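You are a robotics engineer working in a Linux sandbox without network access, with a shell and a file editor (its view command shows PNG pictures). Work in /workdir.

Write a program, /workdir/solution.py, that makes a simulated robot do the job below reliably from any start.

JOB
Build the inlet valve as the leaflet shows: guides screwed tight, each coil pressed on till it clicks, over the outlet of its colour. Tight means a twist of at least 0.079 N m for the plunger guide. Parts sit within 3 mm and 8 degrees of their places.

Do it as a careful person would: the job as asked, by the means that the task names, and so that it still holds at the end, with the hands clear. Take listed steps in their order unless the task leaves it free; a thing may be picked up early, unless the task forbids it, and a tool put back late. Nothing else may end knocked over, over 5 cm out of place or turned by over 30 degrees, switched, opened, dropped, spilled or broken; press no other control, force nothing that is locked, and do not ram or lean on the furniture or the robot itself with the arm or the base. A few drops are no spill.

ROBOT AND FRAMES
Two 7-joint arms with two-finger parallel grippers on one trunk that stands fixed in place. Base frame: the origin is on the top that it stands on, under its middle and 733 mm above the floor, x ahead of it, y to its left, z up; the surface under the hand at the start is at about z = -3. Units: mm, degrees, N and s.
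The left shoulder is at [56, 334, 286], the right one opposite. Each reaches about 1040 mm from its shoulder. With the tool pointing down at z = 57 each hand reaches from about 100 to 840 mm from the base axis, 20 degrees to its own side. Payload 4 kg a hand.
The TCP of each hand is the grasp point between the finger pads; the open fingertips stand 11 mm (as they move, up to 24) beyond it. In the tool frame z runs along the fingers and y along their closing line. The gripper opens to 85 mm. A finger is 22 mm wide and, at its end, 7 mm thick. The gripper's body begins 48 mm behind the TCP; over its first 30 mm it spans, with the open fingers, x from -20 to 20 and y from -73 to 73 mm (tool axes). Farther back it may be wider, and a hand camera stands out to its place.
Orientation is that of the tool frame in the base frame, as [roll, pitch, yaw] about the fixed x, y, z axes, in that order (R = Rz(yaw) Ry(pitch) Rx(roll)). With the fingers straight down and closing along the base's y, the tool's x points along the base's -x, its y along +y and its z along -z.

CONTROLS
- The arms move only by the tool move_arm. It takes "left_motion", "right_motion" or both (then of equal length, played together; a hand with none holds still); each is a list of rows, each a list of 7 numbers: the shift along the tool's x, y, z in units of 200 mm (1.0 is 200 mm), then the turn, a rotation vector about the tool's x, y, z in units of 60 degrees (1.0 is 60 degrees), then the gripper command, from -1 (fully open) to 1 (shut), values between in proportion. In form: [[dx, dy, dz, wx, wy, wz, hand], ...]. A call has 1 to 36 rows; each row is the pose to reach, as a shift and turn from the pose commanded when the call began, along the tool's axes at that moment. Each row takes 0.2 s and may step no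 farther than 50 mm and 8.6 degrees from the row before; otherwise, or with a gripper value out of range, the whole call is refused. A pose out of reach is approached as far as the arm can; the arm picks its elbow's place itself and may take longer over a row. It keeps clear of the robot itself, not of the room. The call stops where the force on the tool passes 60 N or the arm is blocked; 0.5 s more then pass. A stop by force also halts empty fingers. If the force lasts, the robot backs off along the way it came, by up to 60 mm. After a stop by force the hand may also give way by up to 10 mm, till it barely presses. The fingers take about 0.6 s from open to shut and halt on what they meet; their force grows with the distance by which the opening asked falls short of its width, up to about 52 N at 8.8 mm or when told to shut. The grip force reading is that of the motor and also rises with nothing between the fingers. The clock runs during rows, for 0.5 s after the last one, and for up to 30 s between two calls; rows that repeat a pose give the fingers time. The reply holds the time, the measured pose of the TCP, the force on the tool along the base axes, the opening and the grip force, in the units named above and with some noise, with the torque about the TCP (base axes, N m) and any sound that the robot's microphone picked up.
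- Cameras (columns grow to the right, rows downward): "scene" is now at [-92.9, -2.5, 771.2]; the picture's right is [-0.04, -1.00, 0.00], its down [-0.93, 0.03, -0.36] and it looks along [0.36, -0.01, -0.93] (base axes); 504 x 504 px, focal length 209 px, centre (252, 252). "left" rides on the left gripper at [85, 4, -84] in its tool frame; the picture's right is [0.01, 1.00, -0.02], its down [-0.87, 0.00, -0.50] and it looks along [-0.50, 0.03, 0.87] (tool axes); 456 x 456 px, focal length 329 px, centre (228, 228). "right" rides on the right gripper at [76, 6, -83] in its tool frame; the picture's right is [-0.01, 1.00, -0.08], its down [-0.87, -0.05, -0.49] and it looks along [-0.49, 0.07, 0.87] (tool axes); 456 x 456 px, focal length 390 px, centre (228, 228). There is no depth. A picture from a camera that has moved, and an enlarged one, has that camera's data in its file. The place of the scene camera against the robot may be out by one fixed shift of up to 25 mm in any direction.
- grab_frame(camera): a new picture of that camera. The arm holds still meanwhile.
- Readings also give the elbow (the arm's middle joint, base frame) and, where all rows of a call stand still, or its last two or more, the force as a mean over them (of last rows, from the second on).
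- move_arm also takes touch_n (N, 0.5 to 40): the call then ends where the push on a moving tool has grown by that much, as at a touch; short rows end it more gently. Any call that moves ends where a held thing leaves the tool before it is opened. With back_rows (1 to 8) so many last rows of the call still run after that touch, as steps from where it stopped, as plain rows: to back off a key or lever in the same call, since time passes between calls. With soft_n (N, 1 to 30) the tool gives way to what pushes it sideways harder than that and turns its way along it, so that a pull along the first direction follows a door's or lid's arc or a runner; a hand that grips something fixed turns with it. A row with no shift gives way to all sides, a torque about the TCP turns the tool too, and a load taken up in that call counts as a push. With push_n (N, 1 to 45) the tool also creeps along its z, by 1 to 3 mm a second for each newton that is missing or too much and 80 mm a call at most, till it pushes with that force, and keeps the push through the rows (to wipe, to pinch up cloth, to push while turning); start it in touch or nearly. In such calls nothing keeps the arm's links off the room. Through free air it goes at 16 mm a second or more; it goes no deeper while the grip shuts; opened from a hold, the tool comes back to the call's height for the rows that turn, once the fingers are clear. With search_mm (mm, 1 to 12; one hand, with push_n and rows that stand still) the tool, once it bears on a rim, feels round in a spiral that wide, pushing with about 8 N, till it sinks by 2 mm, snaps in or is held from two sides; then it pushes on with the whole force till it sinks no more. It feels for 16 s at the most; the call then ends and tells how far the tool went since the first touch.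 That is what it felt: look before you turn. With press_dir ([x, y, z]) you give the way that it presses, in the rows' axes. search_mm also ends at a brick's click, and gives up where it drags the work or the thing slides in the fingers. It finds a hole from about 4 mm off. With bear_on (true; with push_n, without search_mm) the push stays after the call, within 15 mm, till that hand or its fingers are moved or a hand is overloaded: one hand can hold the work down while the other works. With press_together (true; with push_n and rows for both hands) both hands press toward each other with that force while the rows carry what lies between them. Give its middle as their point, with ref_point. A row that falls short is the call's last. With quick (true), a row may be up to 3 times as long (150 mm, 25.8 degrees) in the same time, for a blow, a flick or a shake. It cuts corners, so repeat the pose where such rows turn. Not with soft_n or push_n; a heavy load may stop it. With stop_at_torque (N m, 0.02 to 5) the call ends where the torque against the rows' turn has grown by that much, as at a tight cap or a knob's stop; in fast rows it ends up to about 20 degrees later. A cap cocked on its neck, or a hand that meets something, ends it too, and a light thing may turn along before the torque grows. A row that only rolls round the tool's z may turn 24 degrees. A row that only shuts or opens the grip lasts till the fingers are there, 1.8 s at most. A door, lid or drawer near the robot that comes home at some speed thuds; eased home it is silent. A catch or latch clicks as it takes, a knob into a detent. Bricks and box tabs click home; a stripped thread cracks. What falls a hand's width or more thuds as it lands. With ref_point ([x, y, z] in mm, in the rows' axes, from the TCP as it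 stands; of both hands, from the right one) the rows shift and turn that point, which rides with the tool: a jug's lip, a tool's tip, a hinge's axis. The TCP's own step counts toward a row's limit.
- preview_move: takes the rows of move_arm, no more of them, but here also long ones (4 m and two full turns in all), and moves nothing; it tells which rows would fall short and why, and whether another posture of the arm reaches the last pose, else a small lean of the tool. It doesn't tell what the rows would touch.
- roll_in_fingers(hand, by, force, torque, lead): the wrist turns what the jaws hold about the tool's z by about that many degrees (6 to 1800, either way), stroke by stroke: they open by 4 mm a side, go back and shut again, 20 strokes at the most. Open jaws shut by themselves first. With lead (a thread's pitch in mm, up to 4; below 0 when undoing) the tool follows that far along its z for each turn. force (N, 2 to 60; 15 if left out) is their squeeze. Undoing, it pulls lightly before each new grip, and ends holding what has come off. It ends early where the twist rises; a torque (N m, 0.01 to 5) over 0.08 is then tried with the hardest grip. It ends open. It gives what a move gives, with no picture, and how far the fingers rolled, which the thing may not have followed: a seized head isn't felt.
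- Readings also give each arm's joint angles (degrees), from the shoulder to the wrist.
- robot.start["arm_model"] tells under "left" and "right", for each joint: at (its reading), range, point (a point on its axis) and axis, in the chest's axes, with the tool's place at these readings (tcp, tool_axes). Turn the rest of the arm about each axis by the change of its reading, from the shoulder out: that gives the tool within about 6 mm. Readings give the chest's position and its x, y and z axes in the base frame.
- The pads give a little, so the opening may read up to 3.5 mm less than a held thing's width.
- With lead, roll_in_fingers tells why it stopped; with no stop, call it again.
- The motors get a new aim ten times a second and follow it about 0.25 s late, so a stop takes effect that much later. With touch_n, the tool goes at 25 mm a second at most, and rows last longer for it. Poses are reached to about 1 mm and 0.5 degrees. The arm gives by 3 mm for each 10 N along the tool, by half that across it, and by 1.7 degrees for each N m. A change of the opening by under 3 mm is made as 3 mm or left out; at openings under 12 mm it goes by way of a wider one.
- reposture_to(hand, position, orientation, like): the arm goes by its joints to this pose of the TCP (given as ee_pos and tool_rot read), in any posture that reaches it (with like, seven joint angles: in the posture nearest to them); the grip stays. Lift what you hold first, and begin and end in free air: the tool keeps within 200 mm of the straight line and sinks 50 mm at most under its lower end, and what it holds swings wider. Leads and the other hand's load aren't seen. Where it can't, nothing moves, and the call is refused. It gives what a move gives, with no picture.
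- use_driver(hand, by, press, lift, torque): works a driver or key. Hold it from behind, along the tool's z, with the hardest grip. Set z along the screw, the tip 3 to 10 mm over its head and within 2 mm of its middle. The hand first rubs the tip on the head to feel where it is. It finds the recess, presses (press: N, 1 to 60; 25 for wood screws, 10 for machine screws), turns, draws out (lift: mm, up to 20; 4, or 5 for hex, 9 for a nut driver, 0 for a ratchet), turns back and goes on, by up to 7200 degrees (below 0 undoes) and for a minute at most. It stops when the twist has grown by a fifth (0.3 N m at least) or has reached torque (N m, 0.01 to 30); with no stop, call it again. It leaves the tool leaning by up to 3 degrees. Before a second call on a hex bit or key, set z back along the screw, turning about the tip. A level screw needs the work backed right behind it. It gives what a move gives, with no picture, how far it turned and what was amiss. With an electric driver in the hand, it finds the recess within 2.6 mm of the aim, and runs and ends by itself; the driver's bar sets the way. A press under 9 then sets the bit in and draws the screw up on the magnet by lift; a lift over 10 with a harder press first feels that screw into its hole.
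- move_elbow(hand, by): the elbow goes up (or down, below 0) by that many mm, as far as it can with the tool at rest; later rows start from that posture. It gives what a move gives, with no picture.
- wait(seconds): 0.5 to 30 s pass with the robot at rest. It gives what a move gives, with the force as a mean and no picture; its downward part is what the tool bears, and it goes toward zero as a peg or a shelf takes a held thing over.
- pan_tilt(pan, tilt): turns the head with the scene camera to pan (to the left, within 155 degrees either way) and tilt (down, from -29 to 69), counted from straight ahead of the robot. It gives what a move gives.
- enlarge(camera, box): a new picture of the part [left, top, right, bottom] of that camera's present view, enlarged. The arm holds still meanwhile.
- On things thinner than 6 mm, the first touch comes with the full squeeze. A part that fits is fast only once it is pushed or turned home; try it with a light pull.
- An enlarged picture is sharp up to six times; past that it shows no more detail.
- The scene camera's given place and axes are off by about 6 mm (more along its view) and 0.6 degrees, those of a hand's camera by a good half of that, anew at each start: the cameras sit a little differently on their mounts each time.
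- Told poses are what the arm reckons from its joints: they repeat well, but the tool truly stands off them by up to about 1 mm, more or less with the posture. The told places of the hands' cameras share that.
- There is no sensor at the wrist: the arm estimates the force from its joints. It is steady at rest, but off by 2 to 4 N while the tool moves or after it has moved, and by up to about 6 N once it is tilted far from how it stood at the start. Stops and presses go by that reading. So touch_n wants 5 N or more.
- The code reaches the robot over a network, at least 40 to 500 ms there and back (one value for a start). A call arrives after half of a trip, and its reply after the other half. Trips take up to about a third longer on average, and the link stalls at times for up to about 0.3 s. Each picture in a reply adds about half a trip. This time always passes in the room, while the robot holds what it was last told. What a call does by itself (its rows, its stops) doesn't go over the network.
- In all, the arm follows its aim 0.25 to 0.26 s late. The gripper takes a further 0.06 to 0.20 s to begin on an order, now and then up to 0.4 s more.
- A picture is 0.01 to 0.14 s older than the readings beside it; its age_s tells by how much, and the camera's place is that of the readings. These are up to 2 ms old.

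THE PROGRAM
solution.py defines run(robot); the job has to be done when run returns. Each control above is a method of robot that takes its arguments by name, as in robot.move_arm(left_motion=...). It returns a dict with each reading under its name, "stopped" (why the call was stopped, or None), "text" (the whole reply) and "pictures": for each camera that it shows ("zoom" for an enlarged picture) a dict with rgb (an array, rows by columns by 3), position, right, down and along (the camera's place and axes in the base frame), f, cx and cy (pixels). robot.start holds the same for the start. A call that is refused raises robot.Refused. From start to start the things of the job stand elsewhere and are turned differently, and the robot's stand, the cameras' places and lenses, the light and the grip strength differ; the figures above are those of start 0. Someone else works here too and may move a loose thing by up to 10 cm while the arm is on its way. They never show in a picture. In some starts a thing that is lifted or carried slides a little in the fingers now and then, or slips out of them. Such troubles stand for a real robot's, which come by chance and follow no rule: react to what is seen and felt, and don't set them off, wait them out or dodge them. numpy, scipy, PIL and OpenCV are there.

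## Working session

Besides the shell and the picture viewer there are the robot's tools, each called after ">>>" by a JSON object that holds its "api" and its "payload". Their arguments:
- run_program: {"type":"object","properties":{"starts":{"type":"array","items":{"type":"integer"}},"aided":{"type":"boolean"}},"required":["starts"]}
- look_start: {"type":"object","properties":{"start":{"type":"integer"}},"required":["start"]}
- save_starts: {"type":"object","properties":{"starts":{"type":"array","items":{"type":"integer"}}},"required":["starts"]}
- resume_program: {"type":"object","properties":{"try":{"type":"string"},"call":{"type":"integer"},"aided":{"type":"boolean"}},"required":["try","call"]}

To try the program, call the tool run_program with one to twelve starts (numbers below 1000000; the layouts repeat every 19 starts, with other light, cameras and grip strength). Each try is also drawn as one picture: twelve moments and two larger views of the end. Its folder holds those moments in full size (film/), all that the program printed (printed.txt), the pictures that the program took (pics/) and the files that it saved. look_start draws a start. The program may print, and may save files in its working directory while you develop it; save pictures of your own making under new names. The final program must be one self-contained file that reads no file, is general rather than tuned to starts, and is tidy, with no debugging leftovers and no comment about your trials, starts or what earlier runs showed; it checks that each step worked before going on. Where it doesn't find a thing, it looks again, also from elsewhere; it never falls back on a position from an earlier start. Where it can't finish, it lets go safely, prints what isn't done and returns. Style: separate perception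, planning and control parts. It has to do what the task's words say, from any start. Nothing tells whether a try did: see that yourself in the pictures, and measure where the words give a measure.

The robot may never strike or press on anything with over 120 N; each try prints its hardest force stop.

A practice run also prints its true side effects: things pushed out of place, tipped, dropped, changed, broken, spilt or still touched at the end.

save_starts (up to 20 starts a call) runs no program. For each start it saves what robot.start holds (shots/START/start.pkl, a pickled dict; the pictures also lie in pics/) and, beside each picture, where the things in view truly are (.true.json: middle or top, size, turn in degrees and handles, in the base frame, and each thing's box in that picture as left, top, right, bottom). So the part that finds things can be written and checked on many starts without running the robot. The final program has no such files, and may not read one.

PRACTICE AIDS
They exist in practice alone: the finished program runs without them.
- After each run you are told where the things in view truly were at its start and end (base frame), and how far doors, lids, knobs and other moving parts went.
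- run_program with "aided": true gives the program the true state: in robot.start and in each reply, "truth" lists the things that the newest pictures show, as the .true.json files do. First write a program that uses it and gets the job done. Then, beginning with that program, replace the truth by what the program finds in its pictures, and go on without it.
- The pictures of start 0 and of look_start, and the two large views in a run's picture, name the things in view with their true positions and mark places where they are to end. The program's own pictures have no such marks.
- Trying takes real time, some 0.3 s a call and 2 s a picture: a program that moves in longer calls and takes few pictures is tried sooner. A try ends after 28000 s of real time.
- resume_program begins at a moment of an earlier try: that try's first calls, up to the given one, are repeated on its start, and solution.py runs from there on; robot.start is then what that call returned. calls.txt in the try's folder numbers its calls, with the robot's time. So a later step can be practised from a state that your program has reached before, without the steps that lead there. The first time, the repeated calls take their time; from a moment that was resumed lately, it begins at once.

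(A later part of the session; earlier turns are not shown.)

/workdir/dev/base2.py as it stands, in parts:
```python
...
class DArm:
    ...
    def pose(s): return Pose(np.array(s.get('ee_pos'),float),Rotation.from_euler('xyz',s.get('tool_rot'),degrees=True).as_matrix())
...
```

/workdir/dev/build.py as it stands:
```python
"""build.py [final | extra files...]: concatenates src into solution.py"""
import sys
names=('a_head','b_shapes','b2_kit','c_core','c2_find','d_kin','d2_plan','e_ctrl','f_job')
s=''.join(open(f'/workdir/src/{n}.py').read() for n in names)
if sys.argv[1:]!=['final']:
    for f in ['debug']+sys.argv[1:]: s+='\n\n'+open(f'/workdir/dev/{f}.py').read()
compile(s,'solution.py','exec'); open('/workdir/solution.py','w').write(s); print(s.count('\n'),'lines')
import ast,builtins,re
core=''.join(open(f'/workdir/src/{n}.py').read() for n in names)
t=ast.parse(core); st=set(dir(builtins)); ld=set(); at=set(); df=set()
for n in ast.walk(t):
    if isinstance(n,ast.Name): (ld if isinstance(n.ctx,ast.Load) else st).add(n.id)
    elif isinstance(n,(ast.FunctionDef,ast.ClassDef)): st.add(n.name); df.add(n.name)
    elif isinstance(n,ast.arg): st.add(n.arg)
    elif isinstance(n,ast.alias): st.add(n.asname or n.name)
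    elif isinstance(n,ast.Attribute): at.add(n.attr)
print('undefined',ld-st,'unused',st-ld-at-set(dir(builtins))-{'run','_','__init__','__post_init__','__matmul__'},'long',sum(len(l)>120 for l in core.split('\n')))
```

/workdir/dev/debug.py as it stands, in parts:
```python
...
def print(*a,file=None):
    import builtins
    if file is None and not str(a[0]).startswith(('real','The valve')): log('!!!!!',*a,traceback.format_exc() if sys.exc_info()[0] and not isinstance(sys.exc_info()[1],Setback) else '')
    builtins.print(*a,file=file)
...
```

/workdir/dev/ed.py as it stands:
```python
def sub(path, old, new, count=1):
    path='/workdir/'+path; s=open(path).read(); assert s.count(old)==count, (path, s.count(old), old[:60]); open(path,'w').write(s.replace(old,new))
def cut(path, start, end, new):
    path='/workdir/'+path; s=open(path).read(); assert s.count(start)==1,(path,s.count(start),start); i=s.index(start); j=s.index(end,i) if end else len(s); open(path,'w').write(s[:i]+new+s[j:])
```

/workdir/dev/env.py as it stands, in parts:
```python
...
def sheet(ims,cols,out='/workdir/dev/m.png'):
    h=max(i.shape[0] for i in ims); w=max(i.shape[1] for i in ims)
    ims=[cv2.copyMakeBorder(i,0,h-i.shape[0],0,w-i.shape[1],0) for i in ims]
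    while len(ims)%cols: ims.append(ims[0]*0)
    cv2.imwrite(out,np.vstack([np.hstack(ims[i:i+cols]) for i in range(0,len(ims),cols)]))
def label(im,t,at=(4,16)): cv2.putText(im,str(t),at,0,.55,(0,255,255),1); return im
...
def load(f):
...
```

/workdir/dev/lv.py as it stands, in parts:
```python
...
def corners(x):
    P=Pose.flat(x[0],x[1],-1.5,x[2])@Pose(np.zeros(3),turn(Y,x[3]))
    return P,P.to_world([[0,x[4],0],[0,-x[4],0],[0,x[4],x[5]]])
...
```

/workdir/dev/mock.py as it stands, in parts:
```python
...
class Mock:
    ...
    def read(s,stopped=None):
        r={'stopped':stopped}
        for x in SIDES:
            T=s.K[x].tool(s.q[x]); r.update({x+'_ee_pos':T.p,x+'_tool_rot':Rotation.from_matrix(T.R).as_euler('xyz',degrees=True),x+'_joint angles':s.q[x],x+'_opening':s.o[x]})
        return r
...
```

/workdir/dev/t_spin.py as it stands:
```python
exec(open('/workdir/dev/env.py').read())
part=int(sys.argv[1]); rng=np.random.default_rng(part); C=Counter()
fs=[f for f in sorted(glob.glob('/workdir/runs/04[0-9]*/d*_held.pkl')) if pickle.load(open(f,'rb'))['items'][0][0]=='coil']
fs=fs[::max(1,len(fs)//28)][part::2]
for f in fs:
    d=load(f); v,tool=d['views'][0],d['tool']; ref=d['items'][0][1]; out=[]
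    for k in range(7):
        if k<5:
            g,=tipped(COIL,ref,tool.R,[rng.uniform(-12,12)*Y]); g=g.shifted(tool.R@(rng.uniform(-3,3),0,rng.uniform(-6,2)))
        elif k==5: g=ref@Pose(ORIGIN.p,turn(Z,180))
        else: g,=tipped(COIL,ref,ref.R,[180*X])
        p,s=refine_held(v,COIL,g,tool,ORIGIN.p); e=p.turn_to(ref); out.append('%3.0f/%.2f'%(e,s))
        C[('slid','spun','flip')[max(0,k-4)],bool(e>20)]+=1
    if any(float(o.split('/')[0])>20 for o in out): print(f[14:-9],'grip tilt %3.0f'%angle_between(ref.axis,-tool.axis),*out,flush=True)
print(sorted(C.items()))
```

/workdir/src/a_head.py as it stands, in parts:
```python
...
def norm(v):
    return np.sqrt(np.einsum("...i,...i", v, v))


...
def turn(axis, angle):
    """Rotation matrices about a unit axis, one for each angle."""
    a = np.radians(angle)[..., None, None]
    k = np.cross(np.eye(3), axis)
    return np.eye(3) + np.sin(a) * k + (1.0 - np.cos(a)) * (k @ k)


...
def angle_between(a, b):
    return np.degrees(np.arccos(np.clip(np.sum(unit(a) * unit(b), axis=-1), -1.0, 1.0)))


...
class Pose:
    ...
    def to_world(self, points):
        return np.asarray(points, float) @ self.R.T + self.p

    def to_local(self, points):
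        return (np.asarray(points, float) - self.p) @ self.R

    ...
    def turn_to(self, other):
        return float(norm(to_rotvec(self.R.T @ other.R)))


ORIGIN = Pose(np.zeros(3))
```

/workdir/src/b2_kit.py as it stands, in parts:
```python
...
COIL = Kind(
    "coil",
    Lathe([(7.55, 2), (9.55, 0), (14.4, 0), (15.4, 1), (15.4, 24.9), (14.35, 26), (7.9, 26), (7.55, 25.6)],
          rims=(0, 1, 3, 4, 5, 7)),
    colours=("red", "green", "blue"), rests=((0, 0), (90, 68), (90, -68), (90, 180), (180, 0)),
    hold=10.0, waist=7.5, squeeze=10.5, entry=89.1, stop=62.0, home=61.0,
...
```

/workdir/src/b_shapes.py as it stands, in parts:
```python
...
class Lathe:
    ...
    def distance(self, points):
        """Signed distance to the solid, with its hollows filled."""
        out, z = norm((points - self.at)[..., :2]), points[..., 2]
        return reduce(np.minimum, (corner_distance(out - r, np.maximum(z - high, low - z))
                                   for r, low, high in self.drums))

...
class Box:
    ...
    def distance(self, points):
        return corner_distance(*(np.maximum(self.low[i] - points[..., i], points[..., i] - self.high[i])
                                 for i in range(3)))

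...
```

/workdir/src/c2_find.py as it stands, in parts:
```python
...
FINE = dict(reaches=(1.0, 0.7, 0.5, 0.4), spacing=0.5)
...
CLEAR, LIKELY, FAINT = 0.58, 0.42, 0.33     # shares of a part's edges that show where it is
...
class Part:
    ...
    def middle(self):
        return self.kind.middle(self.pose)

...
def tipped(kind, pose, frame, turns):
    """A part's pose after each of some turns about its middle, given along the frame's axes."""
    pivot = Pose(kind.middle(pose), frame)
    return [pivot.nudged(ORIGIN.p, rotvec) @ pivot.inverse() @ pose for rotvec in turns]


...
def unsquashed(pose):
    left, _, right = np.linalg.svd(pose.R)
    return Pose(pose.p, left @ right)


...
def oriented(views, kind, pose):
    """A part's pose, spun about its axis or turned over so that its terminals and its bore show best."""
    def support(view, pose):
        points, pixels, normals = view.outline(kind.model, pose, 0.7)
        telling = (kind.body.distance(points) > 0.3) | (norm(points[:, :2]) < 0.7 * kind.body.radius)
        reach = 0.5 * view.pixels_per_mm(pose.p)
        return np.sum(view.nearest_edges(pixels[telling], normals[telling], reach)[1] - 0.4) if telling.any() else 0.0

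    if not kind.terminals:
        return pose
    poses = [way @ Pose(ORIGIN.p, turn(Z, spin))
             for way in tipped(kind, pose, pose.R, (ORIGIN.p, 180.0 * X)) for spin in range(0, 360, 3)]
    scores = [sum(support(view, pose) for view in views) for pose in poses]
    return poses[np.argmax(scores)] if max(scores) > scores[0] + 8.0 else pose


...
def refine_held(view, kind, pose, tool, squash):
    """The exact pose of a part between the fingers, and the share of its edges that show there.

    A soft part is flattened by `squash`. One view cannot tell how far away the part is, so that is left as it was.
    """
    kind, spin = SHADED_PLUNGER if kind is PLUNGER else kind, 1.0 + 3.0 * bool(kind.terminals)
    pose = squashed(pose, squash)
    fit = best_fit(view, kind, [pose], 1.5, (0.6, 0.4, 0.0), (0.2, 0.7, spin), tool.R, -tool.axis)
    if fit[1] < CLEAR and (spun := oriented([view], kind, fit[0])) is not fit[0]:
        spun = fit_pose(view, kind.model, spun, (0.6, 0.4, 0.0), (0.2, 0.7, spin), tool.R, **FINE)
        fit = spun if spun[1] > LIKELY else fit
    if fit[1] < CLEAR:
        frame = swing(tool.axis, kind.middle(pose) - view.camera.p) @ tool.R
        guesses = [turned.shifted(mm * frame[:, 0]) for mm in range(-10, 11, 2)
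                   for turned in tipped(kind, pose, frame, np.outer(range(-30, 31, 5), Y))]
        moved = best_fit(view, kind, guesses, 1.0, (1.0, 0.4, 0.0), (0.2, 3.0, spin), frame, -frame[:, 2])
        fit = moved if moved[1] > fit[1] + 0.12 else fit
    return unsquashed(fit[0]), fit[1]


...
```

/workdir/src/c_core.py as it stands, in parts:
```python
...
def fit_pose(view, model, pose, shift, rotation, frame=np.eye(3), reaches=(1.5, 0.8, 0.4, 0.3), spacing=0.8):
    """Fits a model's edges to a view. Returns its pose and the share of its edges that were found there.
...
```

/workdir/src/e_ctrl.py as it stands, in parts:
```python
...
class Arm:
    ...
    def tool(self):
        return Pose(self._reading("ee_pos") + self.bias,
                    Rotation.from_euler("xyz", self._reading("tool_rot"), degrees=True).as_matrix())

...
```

```bash
cd /workdir && python3 - <<'EOF'
exec(open('/workdir/dev/ed.py').read())
sub('src/c2_find.py','''    if not kind.terminals:
        return pose
    poses = [way @ Pose(ORIGIN.p, turn(Z, spin))
             for way in tipped(kind, pose, pose.R, (ORIGIN.p, 180.0 * X)) for spin in range(0, 360, 3)]
''','''    def has_room(pose):
        plug = pose.to_world(kind.terminals[0].corners)
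        return all(model.distance(at.to_local(plug)).min() > 0.0 for model, at in views[0].cover)

    if not kind.terminals:
        return pose
    ways = tipped(kind, pose, pose.R, (ORIGIN.p, 180.0 * X))
    spun = (way @ Pose(ORIGIN.p, turn(Z, spin)) for way in ways for spin in range(0, 360, 3))
    poses = [pose, *filter(has_room, spun)]
''')
old='''    if fit[1] < CLEAR and (spun := oriented([view], kind, fit[0])) is not fit[0]:
        spun = fit_pose(view, kind.model, spun, (0.6, 0.4, 0.0), (0.2, 0.7, spin), tool.R, **FINE)
        fit = spun if spun[1] > LIKELY else fit
'''
sub('src/c2_find.py',old,'')
sub('src/c2_find.py','''    return unsquashed(fit[0]), fit[1]
''',old+'''    return unsquashed(fit[0]), fit[1]
''')
EOF
grep -n -A8 "^def corner_distance" src/*.py; cat dev/t_way2.py; time (echo 0 1 | OMP_NUM_THREADS=1 timeout 570 xargs -n1 -P2 python3 dev/t_spin.py)
```

```text
src/b_shapes.py:157:def corner_distance(*beyond):
src/b_shapes.py-158-    """Signed distance to a convex corner, from the distances beyond each of its faces."""
src/b_shapes.py-159-    return np.sqrt(sum(np.maximum(d, 0.0) ** 2 for d in beyond)) + np.minimum(reduce(np.maximum, beyond), 0.0)
src/b_shapes.py-160-
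src/b_shapes.py-161-
src/b_shapes.py-162-def circle(n):
src/b_shapes.py-163-    a = np.linspace(0, 2 * np.pi, n, endpoint=False)
src/b_shapes.py-164-    return np.column_stack([np.cos(a), np.sin(a), 0 * a])
src/b_shapes.py-165-
exec(open('/workdir/dev/env.py').read())
import re,collections
n=0
for f in sorted(glob.glob('/workdir/runs/03[2-9]_*/log.txt'))[int(sys.argv[1])::2]:
  for l in open(f):
    m=re.search(r'\] (rest|last|seat|held) coil ([\d.]+) .*ERR \[([^\]]*)\] tilt (\d+)/(\d+) (d\d+_\w+)',l)
    if not m or norm(np.array(m[3].split(),float))>9: continue
    T,E=int(m[4]),int(m[5])
    if (m[1]!='held' and int(m[6][1:4])%4) or '035_start12' in f: continue
    d=load(os.path.dirname(f)+'/'+m[6]); v=d['views'][-1]; old=d['items'][0][1]; n+=1
    p,s=refine_held(v,COIL,d['guess'],d['tool'],0) if m[1]=='held' else refine_resting(v,COIL,d['guess'],dict(rest=5,last=1.5,seat=2)[m[1]])
    t=angle_between(p.axis,Z)
    if abs(t-T)>5 or s<float(m[2])-.04 or s<.5 or (T<10 and p.turn_to(old)>2): print(f[14:-8].replace('start',''),m[6],m[2],'-> %.2f tilt %d/%d/%.0f turn %.0f'%(s,T,E,t,p.turn_to(old)),flush=True)
print(n)
040_start99/d141 grip tilt   2   2/0.38   1/0.58   1/0.54   2/0.53   4/0.37   0/0.59 180/0.41
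[(('flip', False), 7), (('flip', True), 1), (('slid', False), 40), (('spun', False), 8)]
[(('flip', False), 9), (('slid', False), 45), (('spun', False), 9)]
real	2m42.174s
user	5m6.591s
sys	0m0.206s
```

```bash
cd /workdir && python3 - <<'EOF'
exec(open('/workdir/dev/ed.py').read())
sub('src/c2_find.py','''        plug = pose.to_world(kind.terminals[0].corners)
        return all(model.distance(at.to_local(plug)).min() > 0.0 for model, at in views[0].cover)
''','''        terminals = pose.to_world([box.corners.mean(axis=0) for box in kind.terminals])
        return all(model.distance(at.to_local(terminals)).min() > 0.0 for model, at in views[0].cover)
''')
EOF
cat > dev/t_reg.py <<'EOF'
"""coil fits of earlier debug runs: old/final_053 against src"""
exec(open('/workdir/dev/env.py').read())
G={}; src=open('/workdir/old/src_053/c2_find.py').read(); G=dict(globals()); exec(src,G)
fs=[f for k in ('held','rest','seat') for f in sorted(glob.glob(f'/workdir/runs/04[0-9]*/d*_{k}.pkl')+glob.glob(f'/workdir/runs/03[5-9]*/d*_{k}.pkl')) if pickle.load(open(f,'rb'))['items'][0][0]=='coil']
fs=fs[::max(1,len(fs)//180)][int(sys.argv[1])::2]; n=lying=0
for f in fs:
    d=load(f); v=d['views'][-1]; n+=1
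    (a,sa),(b,sb)=(g['refine_held'](v,COIL,d['guess'],d['tool'],ORIGIN.p) if 'held' in f else g['refine_resting'](v,COIL,d['guess'],5. if 'rest' in f else 2.) for g in (G,globals()))
    lying+=angle_between(a.axis,Z)>45
    if a.turn_to(b)>1 or norm(a.p-b.p)>.3: print(f[14:-4],'old %.2f new %.2f turn %.0f; from guess %.0f/%.0f tilt %.0f/%.0f'%(sa,sb,a.turn_to(b),a.turn_to(d['guess']),b.turn_to(d['guess']),angle_between(a.axis,Z),angle_between(b.axis,Z)),[t.get('tilt') for t in d.get('truth') or [] if 'coil' in t['name'] and norm(np.array(t['centre'])-COIL.middle(b))<15],flush=True)
print(n,lying)
EOF
time (echo 0 1 | OMP_NUM_THREADS=1 timeout 400 xargs -n1 -P2 python3 dev/t_reg.py); echo 0 1 | OMP_NUM_THREADS=1 timeout 250 xargs -n1 -P2 python3 dev/t_spin.py
```

```text
035_start12/d208_rest old 0.15 new 0.17 turn 89; from guess 179/179 tilt 179/179 [58]
035_start12/d232_rest old 0.11 new 0.11 turn 54; from guess 176/173 tilt 90/90 [58]
98 22
99 21
040_start99/d141 grip tilt   2   2/0.38   1/0.58   1/0.54   2/0.53   4/0.37   0/0.59 180/0.41
[(('flip', False), 7), (('flip', True), 1), (('slid', False), 40), (('spun', False), 8)]
[(('flip', False), 9), (('slid', False), 45), (('spun', False), 9)]
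real	5m53.682s
user	11m16.590s
sys	0m1.045s
```

```bash
cd /workdir && python3 dev/build.py final && cp solution.py old/final_054.py && rm -rf old/src_054 && cp -r src old/src_054 && python3 -c "import ast;ast.parse(open('solution.py').read())"
```

```text
2408 lines
undefined {'refusal', 'setback'} unused set() long 0
```

>>> {"api": "run_program", "payload": {"starts": [255,256,257,258,259,260,261,262,263,264,265,266]}}

```text
start 255: the program ran to its end; ended at 1220 s after 604 calls; force stops 0; side effects: none; picture: runs/054_start255/film.png
truly, at the start (base frame, mm): valve diaphragm middle [320.0, -85.0, -2.0], turned -81.0 degrees; steel plunger middle [400.0, 353.0, 8.0], turned -102.0 degrees; valve diaphragm middle [492.0, 244.0, -2.0], turned -31.0 degrees; steel plunger middle [391.0, 309.0, 8.0], turned -102.0 degrees; steel plunger middle [381.0, 265.0, 8.0], turned -102.0 degrees; inlet sieve middle [226.0, -280.0, 1.0], turned 75.0 degrees; plunger guide middle [570.0, 244.0, 3.0], turned -63.0 degrees; red valve coil middle [473.0, -163.0, 4.0], turned -173.0 degrees; plunger guide middle [364.0, 226.0, 3.0], turned 103.0 degrees; blue valve coil middle [635.0, 219.0, 4.0], turned 169.0 degrees; plunger guide middle [394.0, 431.0, 3.0], turned -172.0 degrees; green valve coil middle [420.0, -53.0, 4.0], turned 147.0 degrees; inlet valve leaflet middle [648.0, -50.0, 123.0], turned -98.0 degrees
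truly, at the end (base frame, mm): inlet sieve middle [397.0, 67.0, 48.0], turned 63.0 degrees; plunger guide middle [353.0, 130.0, 57.0], turned -115.0 degrees; red valve coil middle [356.0, 129.0, 65.0], turned -101.0 degrees; plunger guide middle [342.0, 79.0, 57.0], turned -113.0 degrees; blue valve coil middle [345.0, 78.0, 65.0], turned -102.0 degrees; plunger guide middle [332.0, 28.0, 57.0], turned -117.0 degrees; green valve coil middle [335.0, 27.0, 65.0], turned -102.0 degrees
The valve is built.

start 256: the program ran to its end; ended at 1194 s after 635 calls; force stops 0; side effects: none; picture: runs/054_start256/film.png
truly, at the start (base frame, mm): valve diaphragm middle [447.0, 355.0, 6.0], turned 159.0 degrees; steel plunger middle [237.0, 243.0, 16.0], turned -79.0 degrees; valve diaphragm middle [500.0, 214.0, 6.0], turned 141.0 degrees; steel plunger middle [254.0, 184.0, 16.0], turned -73.0 degrees; inlet sieve middle [208.0, -117.0, 9.0], turned -161.0 degrees; plunger guide middle [188.0, 56.0, 11.0], turned 108.0 degrees; red valve coil middle [231.0, -282.0, 12.0], turned -136.0 degrees; plunger guide middle [81.0, 69.0, 11.0], turned 121.0 degrees; blue valve coil middle [316.0, -115.0, 12.0], turned 112.0 degrees; plunger guide middle [137.0, -102.0, 11.0], turned 152.0 degrees; green valve coil middle [376.0, 104.0, 12.0], turned 40.0 degrees; inlet valve leaflet middle [583.0, -7.0, 132.0], turned -79.0 degrees
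truly, at the end (base frame, mm): inlet sieve middle [337.0, 23.0, 56.0], turned -120.0 degrees; plunger guide middle [282.0, 13.0, 66.0], turned 135.0 degrees; red valve coil middle [275.0, 64.0, 74.0], turned -79.0 degrees; plunger guide middle [292.0, -38.0, 66.0], turned 103.0 degrees; blue valve coil middle [285.0, 13.0, 74.0], turned -79.0 degrees; plunger guide middle [272.0, 64.0, 66.0], turned -120.0 degrees; green valve coil middle [295.0, -38.0, 74.0], turned -79.0 degrees
The valve is built.

start 257: the program ran to its end; ended at 1056 s after 580 calls; force stops 0; side effects: none; picture: runs/054_start257/film.png
truly, at the start (base frame, mm): steel plunger middle [399.0, 245.0, 13.0], turned -105.0 degrees; valve diaphragm middle [470.0, 101.0, 3.0], turned -141.0 degrees; steel plunger middle [392.0, 180.0, 13.0], turned -102.0 degrees; valve diaphragm middle [483.0, -29.0, 3.0], turned -100.0 degrees; steel plunger middle [383.0, 136.0, 13.0], turned -102.0 degrees; inlet sieve middle [416.0, -160.0, 6.0], turned 167.0 degrees; plunger guide middle [569.0, 203.0, 8.0], turned -17.0 degrees; red valve coil middle [475.0, -202.0, 9.0], turned 119.0 degrees; plunger guide middle [204.0, 246.0, 8.0], turned -118.0 degrees; blue valve coil middle [467.0, -90.0, 9.0], turned -125.0 degrees; plunger guide middle [398.0, -204.0, 8.0], turned -34.0 degrees; green valve coil middle [292.0, -289.0, 9.0], turned 42.0 degrees; inlet valve leaflet middle [672.0, -135.0, 129.0], turned -100.0 degrees
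truly, at the end (base frame, mm): inlet sieve middle [399.0, -62.0, 53.0], turned 170.0 degrees; plunger guide middle [355.0, 1.0, 62.0], turned 142.0 degrees; red valve coil middle [358.0, 0.0, 70.0], turned -101.0 degrees; plunger guide middle [345.0, -50.0, 62.0], turned 144.0 degrees; blue valve coil middle [348.0, -50.0, 70.0], turned -102.0 degrees; plunger guide middle [334.0, -101.0, 62.0], turned 157.0 degrees; green valve coil middle [337.0, -101.0, 70.0], turned -102.0 degrees
The valve is built.

start 258: the program ran to its end; ended at 1188 s after 641 calls; force stops 0; side effects: none; picture: runs/054_start258/film.png
truly, at the start (base frame, mm): valve diaphragm middle [417.0, 159.0, 6.0], turned -171.0 degrees; inlet sieve middle [132.0, -224.0, 9.0], turned -110.0 degrees; plunger guide middle [412.0, 19.0, 11.0], turned -150.0 degrees; red valve coil middle [72.0, -66.0, 12.0], turned -140.0 degrees; plunger guide middle [190.0, 334.0, 11.0], turned 62.0 degrees; blue valve coil middle [310.0, 129.0, 12.0], turned 127.0 degrees; plunger guide middle [339.0, 314.0, 11.0], turned 91.0 degrees; green valve coil middle [250.0, -249.0, 12.0], turned 49.0 degrees; inlet valve leaflet middle [586.0, -51.0, 132.0], turned -85.0 degrees
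truly, at the end (base frame, mm): inlet sieve middle [320.0, -14.0, 56.0], turned -92.0 degrees; plunger guide middle [264.0, -16.0, 65.0], turned -129.0 degrees; red valve coil middle [266.0, 36.0, 73.0], turned -88.0 degrees; plunger guide middle [266.0, -68.0, 65.0], turned 95.0 degrees; blue valve coil middle [267.0, -16.0, 73.0], turned -87.0 degrees; plunger guide middle [263.0, 36.0, 65.0], turned 171.0 degrees; green valve coil middle [269.0, -68.0, 73.0], turned -89.0 degrees
The valve is built.

start 259: the program ran to its end; ended at 1169 s after 578 calls; force stops 0; side effects: none; picture: runs/054_start259/film.png
truly, at the start (base frame, mm): steel plunger middle [306.0, 343.0, 13.0], turned -102.0 degrees; steel plunger middle [300.0, 282.0, 13.0], turned -99.0 degrees; inlet sieve middle [180.0, 177.0, 6.0], turned 81.0 degrees; plunger guide middle [58.0, 172.0, 8.0], turned 163.0 degrees; red valve coil middle [230.0, -136.0, 9.0], turned 168.0 degrees; plunger guide middle [370.0, 310.0, 8.0], turned 141.0 degrees; blue valve coil middle [130.0, -279.0, 9.0], turned 169.0 degrees; plunger guide middle [181.0, 22.0, 8.0], turned 64.0 degrees; green valve coil middle [320.0, -104.0, 9.0], turned 75.0 degrees; inlet valve leaflet middle [557.0, -122.0, 129.0], turned -92.0 degrees
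truly, at the end (base frame, mm): inlet sieve middle [321.0, 41.0, 53.0], turned 72.0 degrees; plunger guide middle [273.0, 101.0, 62.0], turned 130.0 degrees; red valve coil middle [276.0, 100.0, 70.0], turned -98.0 degrees; plunger guide middle [266.0, 49.0, 62.0], turned -139.0 degrees; blue valve coil middle [269.0, 49.0, 70.0], turned -99.0 degrees; plunger guide middle [258.0, -2.0, 62.0], turned -171.0 degrees; green valve coil middle [261.0, -3.0, 70.0], turned -98.0 degrees
The valve is built.

start 260: the program ran to its end; ended at 1347 s after 618 calls; force stops 0; side effects: none; picture: runs/054_start260/film.png
truly, at the start (base frame, mm): valve diaphragm middle [337.0, 1.0, -2.0], turned 151.0 degrees; steel plunger middle [230.0, 235.0, 8.0], turned -85.0 degrees; steel plunger middle [234.0, 174.0, 8.0], turned -91.0 degrees; valve diaphragm middle [364.0, 130.0, -2.0], turned -84.0 degrees; steel plunger middle [234.0, 129.0, 8.0], turned -91.0 degrees; inlet sieve middle [93.0, 239.0, 1.0], turned -119.0 degrees; plunger guide middle [173.0, 219.0, 3.0], turned 155.0 degrees; red valve coil middle [267.0, -211.0, 4.0], turned 129.0 degrees; plunger guide middle [246.0, 351.0, 3.0], turned 58.0 degrees; blue valve coil middle [113.0, -142.0, 4.0], turned 142.0 degrees; plunger guide middle [324.0, 259.0, 3.0], turned -60.0 degrees; green valve coil middle [149.0, 52.0, 4.0], turned -155.0 degrees; inlet valve leaflet middle [527.0, -95.0, 124.0], turned -80.0 degrees
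truly, at the end (base frame, mm): inlet sieve middle [287.0, -62.0, 48.0], turned 150.0 degrees; plunger guide middle [231.0, -61.0, 57.0], turned 108.0 degrees; red valve coil middle [234.0, -9.0, 65.0], turned -91.0 degrees; plunger guide middle [230.0, -113.0, 57.0], turned 78.0 degrees; blue valve coil middle [234.0, -61.0, 65.0], turned -91.0 degrees; plunger guide middle [231.0, -9.0, 57.0], turned 93.0 degrees; green valve coil middle [233.0, -113.0, 65.0], turned -90.0 degrees
The valve is built.

start 261: the program ran to its end; ended at 1213 s after 602 calls; force stops 0; side effects: none; picture: runs/054_start261/film.png
truly, at the start (base frame, mm): valve diaphragm middle [375.0, 96.0, 7.0], turned -52.0 degrees; valve diaphragm middle [273.0, 362.0, 7.0], turned -45.0 degrees; inlet sieve middle [400.0, -271.0, 10.0], turned -131.0 degrees; plunger guide middle [434.0, -16.0, 12.0], turned -48.0 degrees; red valve coil middle [392.0, -141.0, 13.0], turned -2.0 degrees; plunger guide middle [103.0, 94.0, 12.0], turned 4.0 degrees; blue valve coil middle [192.0, 13.0, 13.0], turned 123.0 degrees; plunger guide middle [102.0, 244.0, 12.0], turned 148.0 degrees; green valve coil middle [268.0, -404.0, 13.0], turned 85.0 degrees; inlet valve leaflet middle [593.0, 155.0, 132.0], turned -71.0 degrees
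truly, at the end (base frame, mm): valve diaphragm middle [316.0, -50.0, 53.0], turned -68.0 degrees; steel plunger middle [316.0, -49.0, 65.0], turned -51.0 degrees; inlet sieve middle [359.0, 13.0, 57.0], turned -74.0 degrees; plunger guide middle [316.0, -49.0, 66.0], turned 138.0 degrees; red valve coil middle [297.0, 53.0, 74.0], turned -78.0 degrees; plunger guide middle [294.0, 52.0, 66.0], turned 118.0 degrees; blue valve coil middle [308.0, 2.0, 74.0], turned -78.0 degrees; plunger guide middle [305.0, 1.0, 66.0], turned -152.0 degrees; green valve coil middle [319.0, -49.0, 74.0], turned -78.0 degrees
The valve is built.

start 262: the program ran to its end; ended at 1102 s after 571 calls; force stops 0; side effects: none; picture: runs/054_start262/film.png
truly, at the start (base frame, mm): valve diaphragm middle [421.0, 4.0, -3.0], turned 87.0 degrees; valve diaphragm middle [449.0, 50.0, -3.0], turned 1.0 degrees; valve diaphragm middle [302.0, -132.0, -3.0], turned -127.0 degrees; inlet sieve middle [330.0, -206.0, 0.0], turned 159.0 degrees; plunger guide middle [249.0, 110.0, 2.0], turned 1.0 degrees; red valve coil middle [384.0, -189.0, 3.0], turned -33.0 degrees; plunger guide middle [213.0, -30.0, 2.0], turned 22.0 degrees; blue valve coil middle [268.0, -174.0, 3.0], turned 11.0 degrees; plunger guide middle [443.0, 163.0, 2.0], turned 49.0 degrees; green valve coil middle [158.0, -81.0, 3.0], turned 150.0 degrees; inlet valve leaflet middle [631.0, 61.0, 123.0], turned -84.0 degrees
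truly, at the end (base frame, mm): inlet sieve middle [385.0, 1.0, 47.0], turned -160.0 degrees; plunger guide middle [330.0, -8.0, 56.0], turned 131.0 degrees; red valve coil middle [324.0, 43.0, 64.0], turned -79.0 degrees; plunger guide middle [340.0, -59.0, 56.0], turned -123.0 degrees; blue valve coil middle [333.0, -8.0, 64.0], turned -80.0 degrees; plunger guide middle [321.0, 43.0, 56.0], turned 116.0 degrees; green valve coil middle [343.0, -59.0, 64.0], turned -79.0 degrees
The valve is built.

start 263: the program ran to its end; ended at 1079 s after 568 calls; force stops 0; side effects: none; picture: runs/054_start263/film.png
truly, at the start (base frame, mm): valve diaphragm middle [273.0, 97.0, 3.0], turned 35.0 degrees; steel plunger middle [328.0, 308.0, 13.0], turned -86.0 degrees; valve diaphragm middle [397.0, 350.0, 3.0], turned -2.0 degrees; steel plunger middle [332.0, 263.0, 13.0], turned -86.0 degrees; valve diaphragm middle [466.0, -59.0, 3.0], turned 23.0 degrees; steel plunger middle [335.0, 218.0, 13.0], turned -86.0 degrees; inlet sieve middle [465.0, -8.0, 6.0], turned 169.0 degrees; plunger guide middle [470.0, 217.0, 8.0], turned 126.0 degrees; red valve coil middle [243.0, -143.0, 9.0], turned -142.0 degrees; plunger guide middle [370.0, 279.0, 8.0], turned 155.0 degrees; blue valve coil middle [532.0, -20.0, 9.0], turned 122.0 degrees; plunger guide middle [306.0, 155.0, 8.0], turned 166.0 degrees; green valve coil middle [114.0, -241.0, 9.0], turned -29.0 degrees; inlet valve leaflet middle [662.0, 93.0, 129.0], turned -83.0 degrees
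truly, at the end (base frame, mm): inlet sieve middle [406.0, 33.0, 53.0], turned 159.0 degrees; plunger guide middle [354.0, -23.0, 62.0], turned 127.0 degrees; red valve coil middle [349.0, 81.0, 70.0], turned -85.0 degrees; plunger guide middle [346.0, 80.0, 62.0], turned 142.0 degrees; blue valve coil middle [353.0, 29.0, 70.0], turned -85.0 degrees; plunger guide middle [350.0, 28.0, 62.0], turned 95.0 degrees; green valve coil middle [357.0, -23.0, 70.0], turned -86.0 degrees
The valve is built.

start 264: the program ran to its end; ended at 1234 s after 640 calls; force stops 0; side effects: none; picture: runs/054_start264/film.png
truly, at the start (base frame, mm): valve diaphragm middle [394.0, 310.0, 7.0], turned -117.0 degrees; inlet sieve middle [389.0, -203.0, 10.0], turned 74.0 degrees; plunger guide middle [367.0, 63.0, 12.0], turned -112.0 degrees; red valve coil middle [160.0, -330.0, 13.0], turned -133.0 degrees; plunger guide middle [341.0, -99.0, 12.0], turned -92.0 degrees; blue valve coil middle [267.0, -144.0, 13.0], turned 174.0 degrees; plunger guide middle [40.0, 131.0, 12.0], turned -73.0 degrees; green valve coil middle [239.0, -84.0, 13.0], turned -114.0 degrees; inlet valve leaflet middle [562.0, 115.0, 132.0], turned -102.0 degrees
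truly, at the end (base frame, mm): inlet sieve middle [321.0, 56.0, 57.0], turned 43.0 degrees; plunger guide middle [264.0, 5.0, 66.0], turned -178.0 degrees; red valve coil middle [269.0, 109.0, 74.0], turned -91.0 degrees; plunger guide middle [266.0, 109.0, 66.0], turned -119.0 degrees; blue valve coil middle [268.0, 57.0, 74.0], turned -92.0 degrees; plunger guide middle [265.0, 57.0, 66.0], turned -178.0 degrees; green valve coil middle [267.0, 5.0, 74.0], turned -91.0 degrees
diaphragm over the red outlet: the diaphragm is no longer where it was seen
The valve is built.

start 265: the program ran to its end; ended at 1211 s after 598 calls; force stops 0; side effects: none; picture: runs/054_start265/film.png
truly, at the start (base frame, mm): valve diaphragm middle [503.0, 238.0, -1.0], turned -30.0 degrees; steel plunger middle [332.0, 310.0, 9.0], turned -109.0 degrees; valve diaphragm middle [424.0, -119.0, -1.0], turned 19.0 degrees; inlet sieve middle [237.0, 95.0, 2.0], turned 94.0 degrees; plunger guide middle [201.0, 306.0, 4.0], turned 152.0 degrees; red valve coil middle [257.0, -132.0, 5.0], turned -174.0 degrees; plunger guide middle [321.0, 366.0, 4.0], turned -3.0 degrees; blue valve coil middle [222.0, -238.0, 5.0], turned -175.0 degrees; plunger guide middle [394.0, -185.0, 4.0], turned -47.0 degrees; green valve coil middle [156.0, -314.0, 5.0], turned 0.0 degrees; inlet valve leaflet middle [628.0, 18.0, 125.0], turned -99.0 degrees
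truly, at the end (base frame, mm): inlet sieve middle [361.0, 8.0, 49.0], turned 58.0 degrees; plunger guide middle [300.0, -39.0, 58.0], turned -125.0 degrees; red valve coil middle [313.0, 64.0, 66.0], turned -96.0 degrees; plunger guide middle [305.0, 13.0, 58.0], turned -106.0 degrees; blue valve coil middle [308.0, 13.0, 66.0], turned -96.0 degrees; plunger guide middle [310.0, 65.0, 58.0], turned 117.0 degrees; green valve coil middle [303.0, -39.0, 66.0], turned -96.0 degrees
The valve is built.

start 266: the program ran to its end; ended at 1116 s after 567 calls; force stops 0; side effects: none; picture: runs/054_start266/film.png
truly, at the start (base frame, mm): valve diaphragm middle [306.0, 3.0, 4.0], turned -71.0 degrees; steel plunger middle [391.0, 269.0, 14.0], turned -92.0 degrees; valve diaphragm middle [309.0, 77.0, 4.0], turned 160.0 degrees; steel plunger middle [390.0, 224.0, 14.0], turned -92.0 degrees; valve diaphragm middle [396.0, -134.0, 4.0], turned 44.0 degrees; steel plunger middle [389.0, 179.0, 14.0], turned -92.0 degrees; inlet sieve middle [184.0, -342.0, 7.0], turned -42.0 degrees; plunger guide middle [472.0, 163.0, 9.0], turned 116.0 degrees; red valve coil middle [206.0, -181.0, 10.0], turned -19.0 degrees; plunger guide middle [471.0, 398.0, 9.0], turned 136.0 degrees; blue valve coil middle [278.0, -85.0, 10.0], turned -53.0 degrees; plunger guide middle [548.0, 244.0, 9.0], turned 128.0 degrees; green valve coil middle [508.0, -16.0, 10.0], turned -87.0 degrees; inlet valve leaflet middle [688.0, -100.0, 129.0], turned -98.0 degrees
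truly, at the end (base frame, mm): inlet sieve middle [439.0, -13.0, 54.0], turned -44.0 degrees; plunger guide middle [383.0, -11.0, 63.0], turned -118.0 degrees; red valve coil middle [387.0, 41.0, 71.0], turned -92.0 degrees; plunger guide middle [384.0, 41.0, 63.0], turned 136.0 degrees; blue valve coil middle [386.0, -11.0, 71.0], turned -92.0 degrees; plunger guide middle [381.0, -63.0, 63.0], turned -133.0 degrees; green valve coil middle [384.0, -63.0, 71.0], turned -91.0 degrees
The valve is built.
```

```bash
cd /workdir && python3 - <<'EOF'
exec(open('/workdir/dev/env.py').read())
ims=[]
for d in sorted(glob.glob('/workdir/runs/054_*')):
    fs=sorted(glob.glob(d+'/pics/*.png'),key=lambda f:int(os.path.basename(f).split('_')[0]))
    whole=[f for f in fs if f.endswith(('left.png','right.png'))][-1]
    im=cv2.resize(np.uint8(255*(cv2.imread(whole)/255)**0.8),(340,340),interpolation=cv2.INTER_AREA)
    im[-110:,:110]=cv2.resize(cv2.imread(fs[-1]),(110,110),interpolation=cv2.INTER_AREA)
    ims.append(label(im,d[-3:]))
sheet(ims,4)
EOF
cmp solution.py runs/054_start266/solution.py && echo same; grep -n -i -E "debug|truth|trial|pickle|[^_.]open\(|imwrite|np\.save|start [0-9]|todo" solution.py; grep -n -E "^(import|from) |print\(" solution.py; sed -n 1,16p solution.py; cat runs/054_*/printed.txt | sort | uniq -c
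```

```text
same
6:from collections import Counter, deque
7:from contextlib import suppress
8:from dataclasses import dataclass, field, replace
9:from functools import cached_property, lru_cache, reduce
10:from itertools import islice, permutations, product
12:import cv2
13:import numpy as np
14:from scipy import ndimage
15:from scipy.linalg import eigvalsh
16:from scipy.optimize import least_squares
17:from scipy.sparse.csgraph import dijkstra
18:from scipy.spatial.transform import Rotation
2070:                print(f"{left[0].name}: {setback}")
2405:        print(f"Not done: the whole valve ({setback}).")
2408:    print("Not done: " + ", ".join(step.name for step in left) + "." if left else "The valve is built.")
"""Builds the inlet valve: diaphragms, plungers, guides, coils and the sieve, in the leaflet's order.

Parts of the program: geometry, models, perception, planning, control and the job itself.
Lengths are in mm, angles in degrees, and poses in the robot's base frame unless noted.
"""
from collections import Counter, deque
from contextlib import suppress
from dataclasses import dataclass, field, replace
from functools import cached_property, lru_cache, reduce
from itertools import islice, permutations, product

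import cv2
import numpy as np
from scipy import ndimage
from scipy.linalg import eigvalsh
from scipy.optimize import least_squares
     12 The valve is built.
      1 diaphragm over the red outlet: the diaphragm is no longer where it was seen
```

View /workdir/dev/m.png

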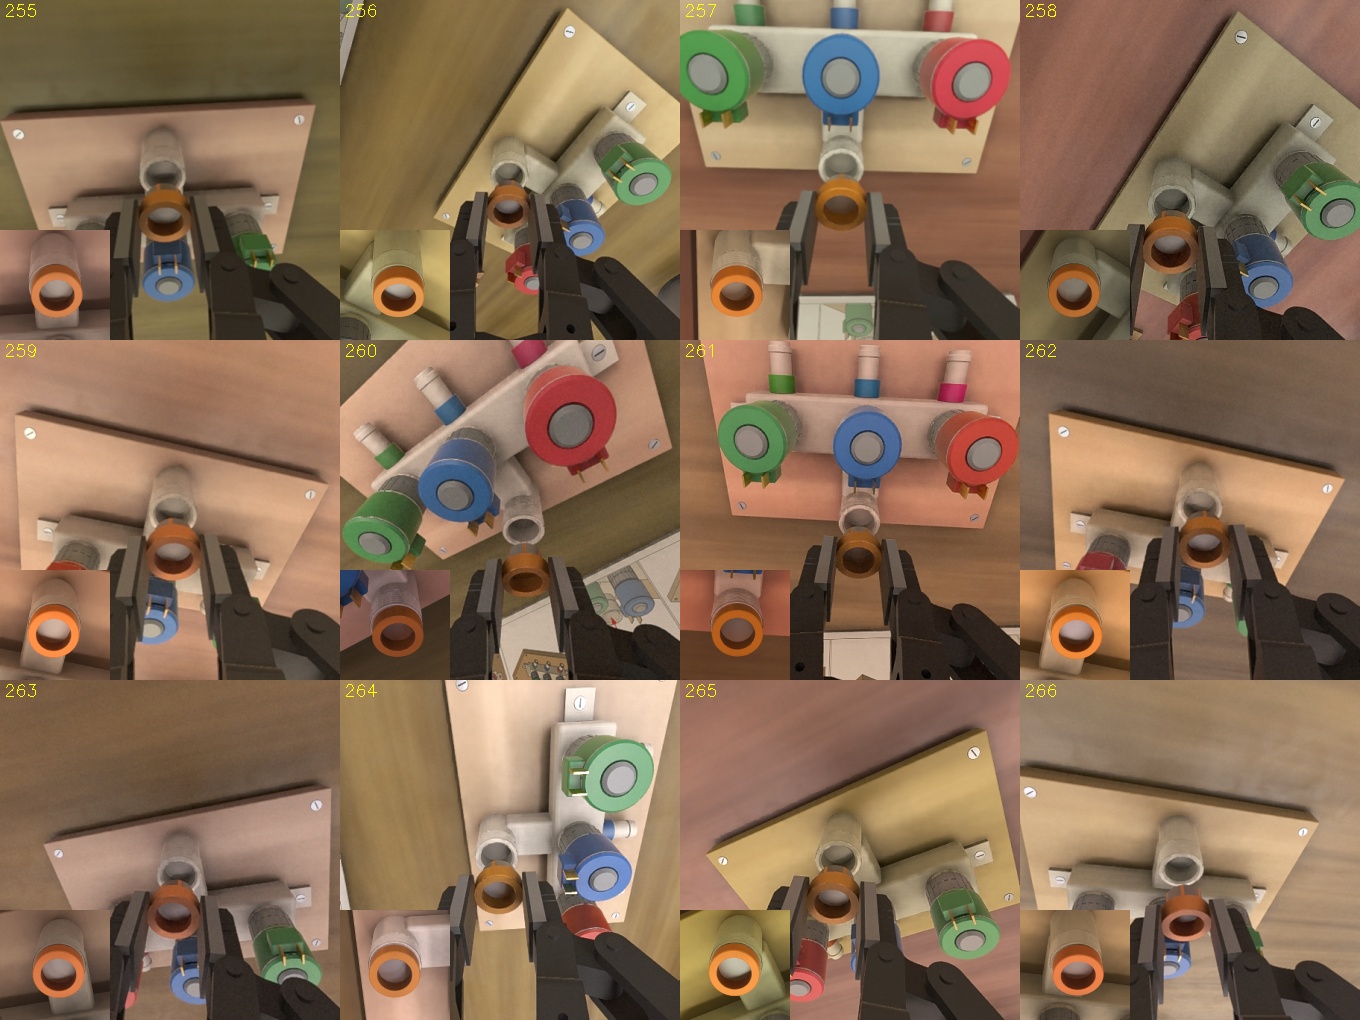

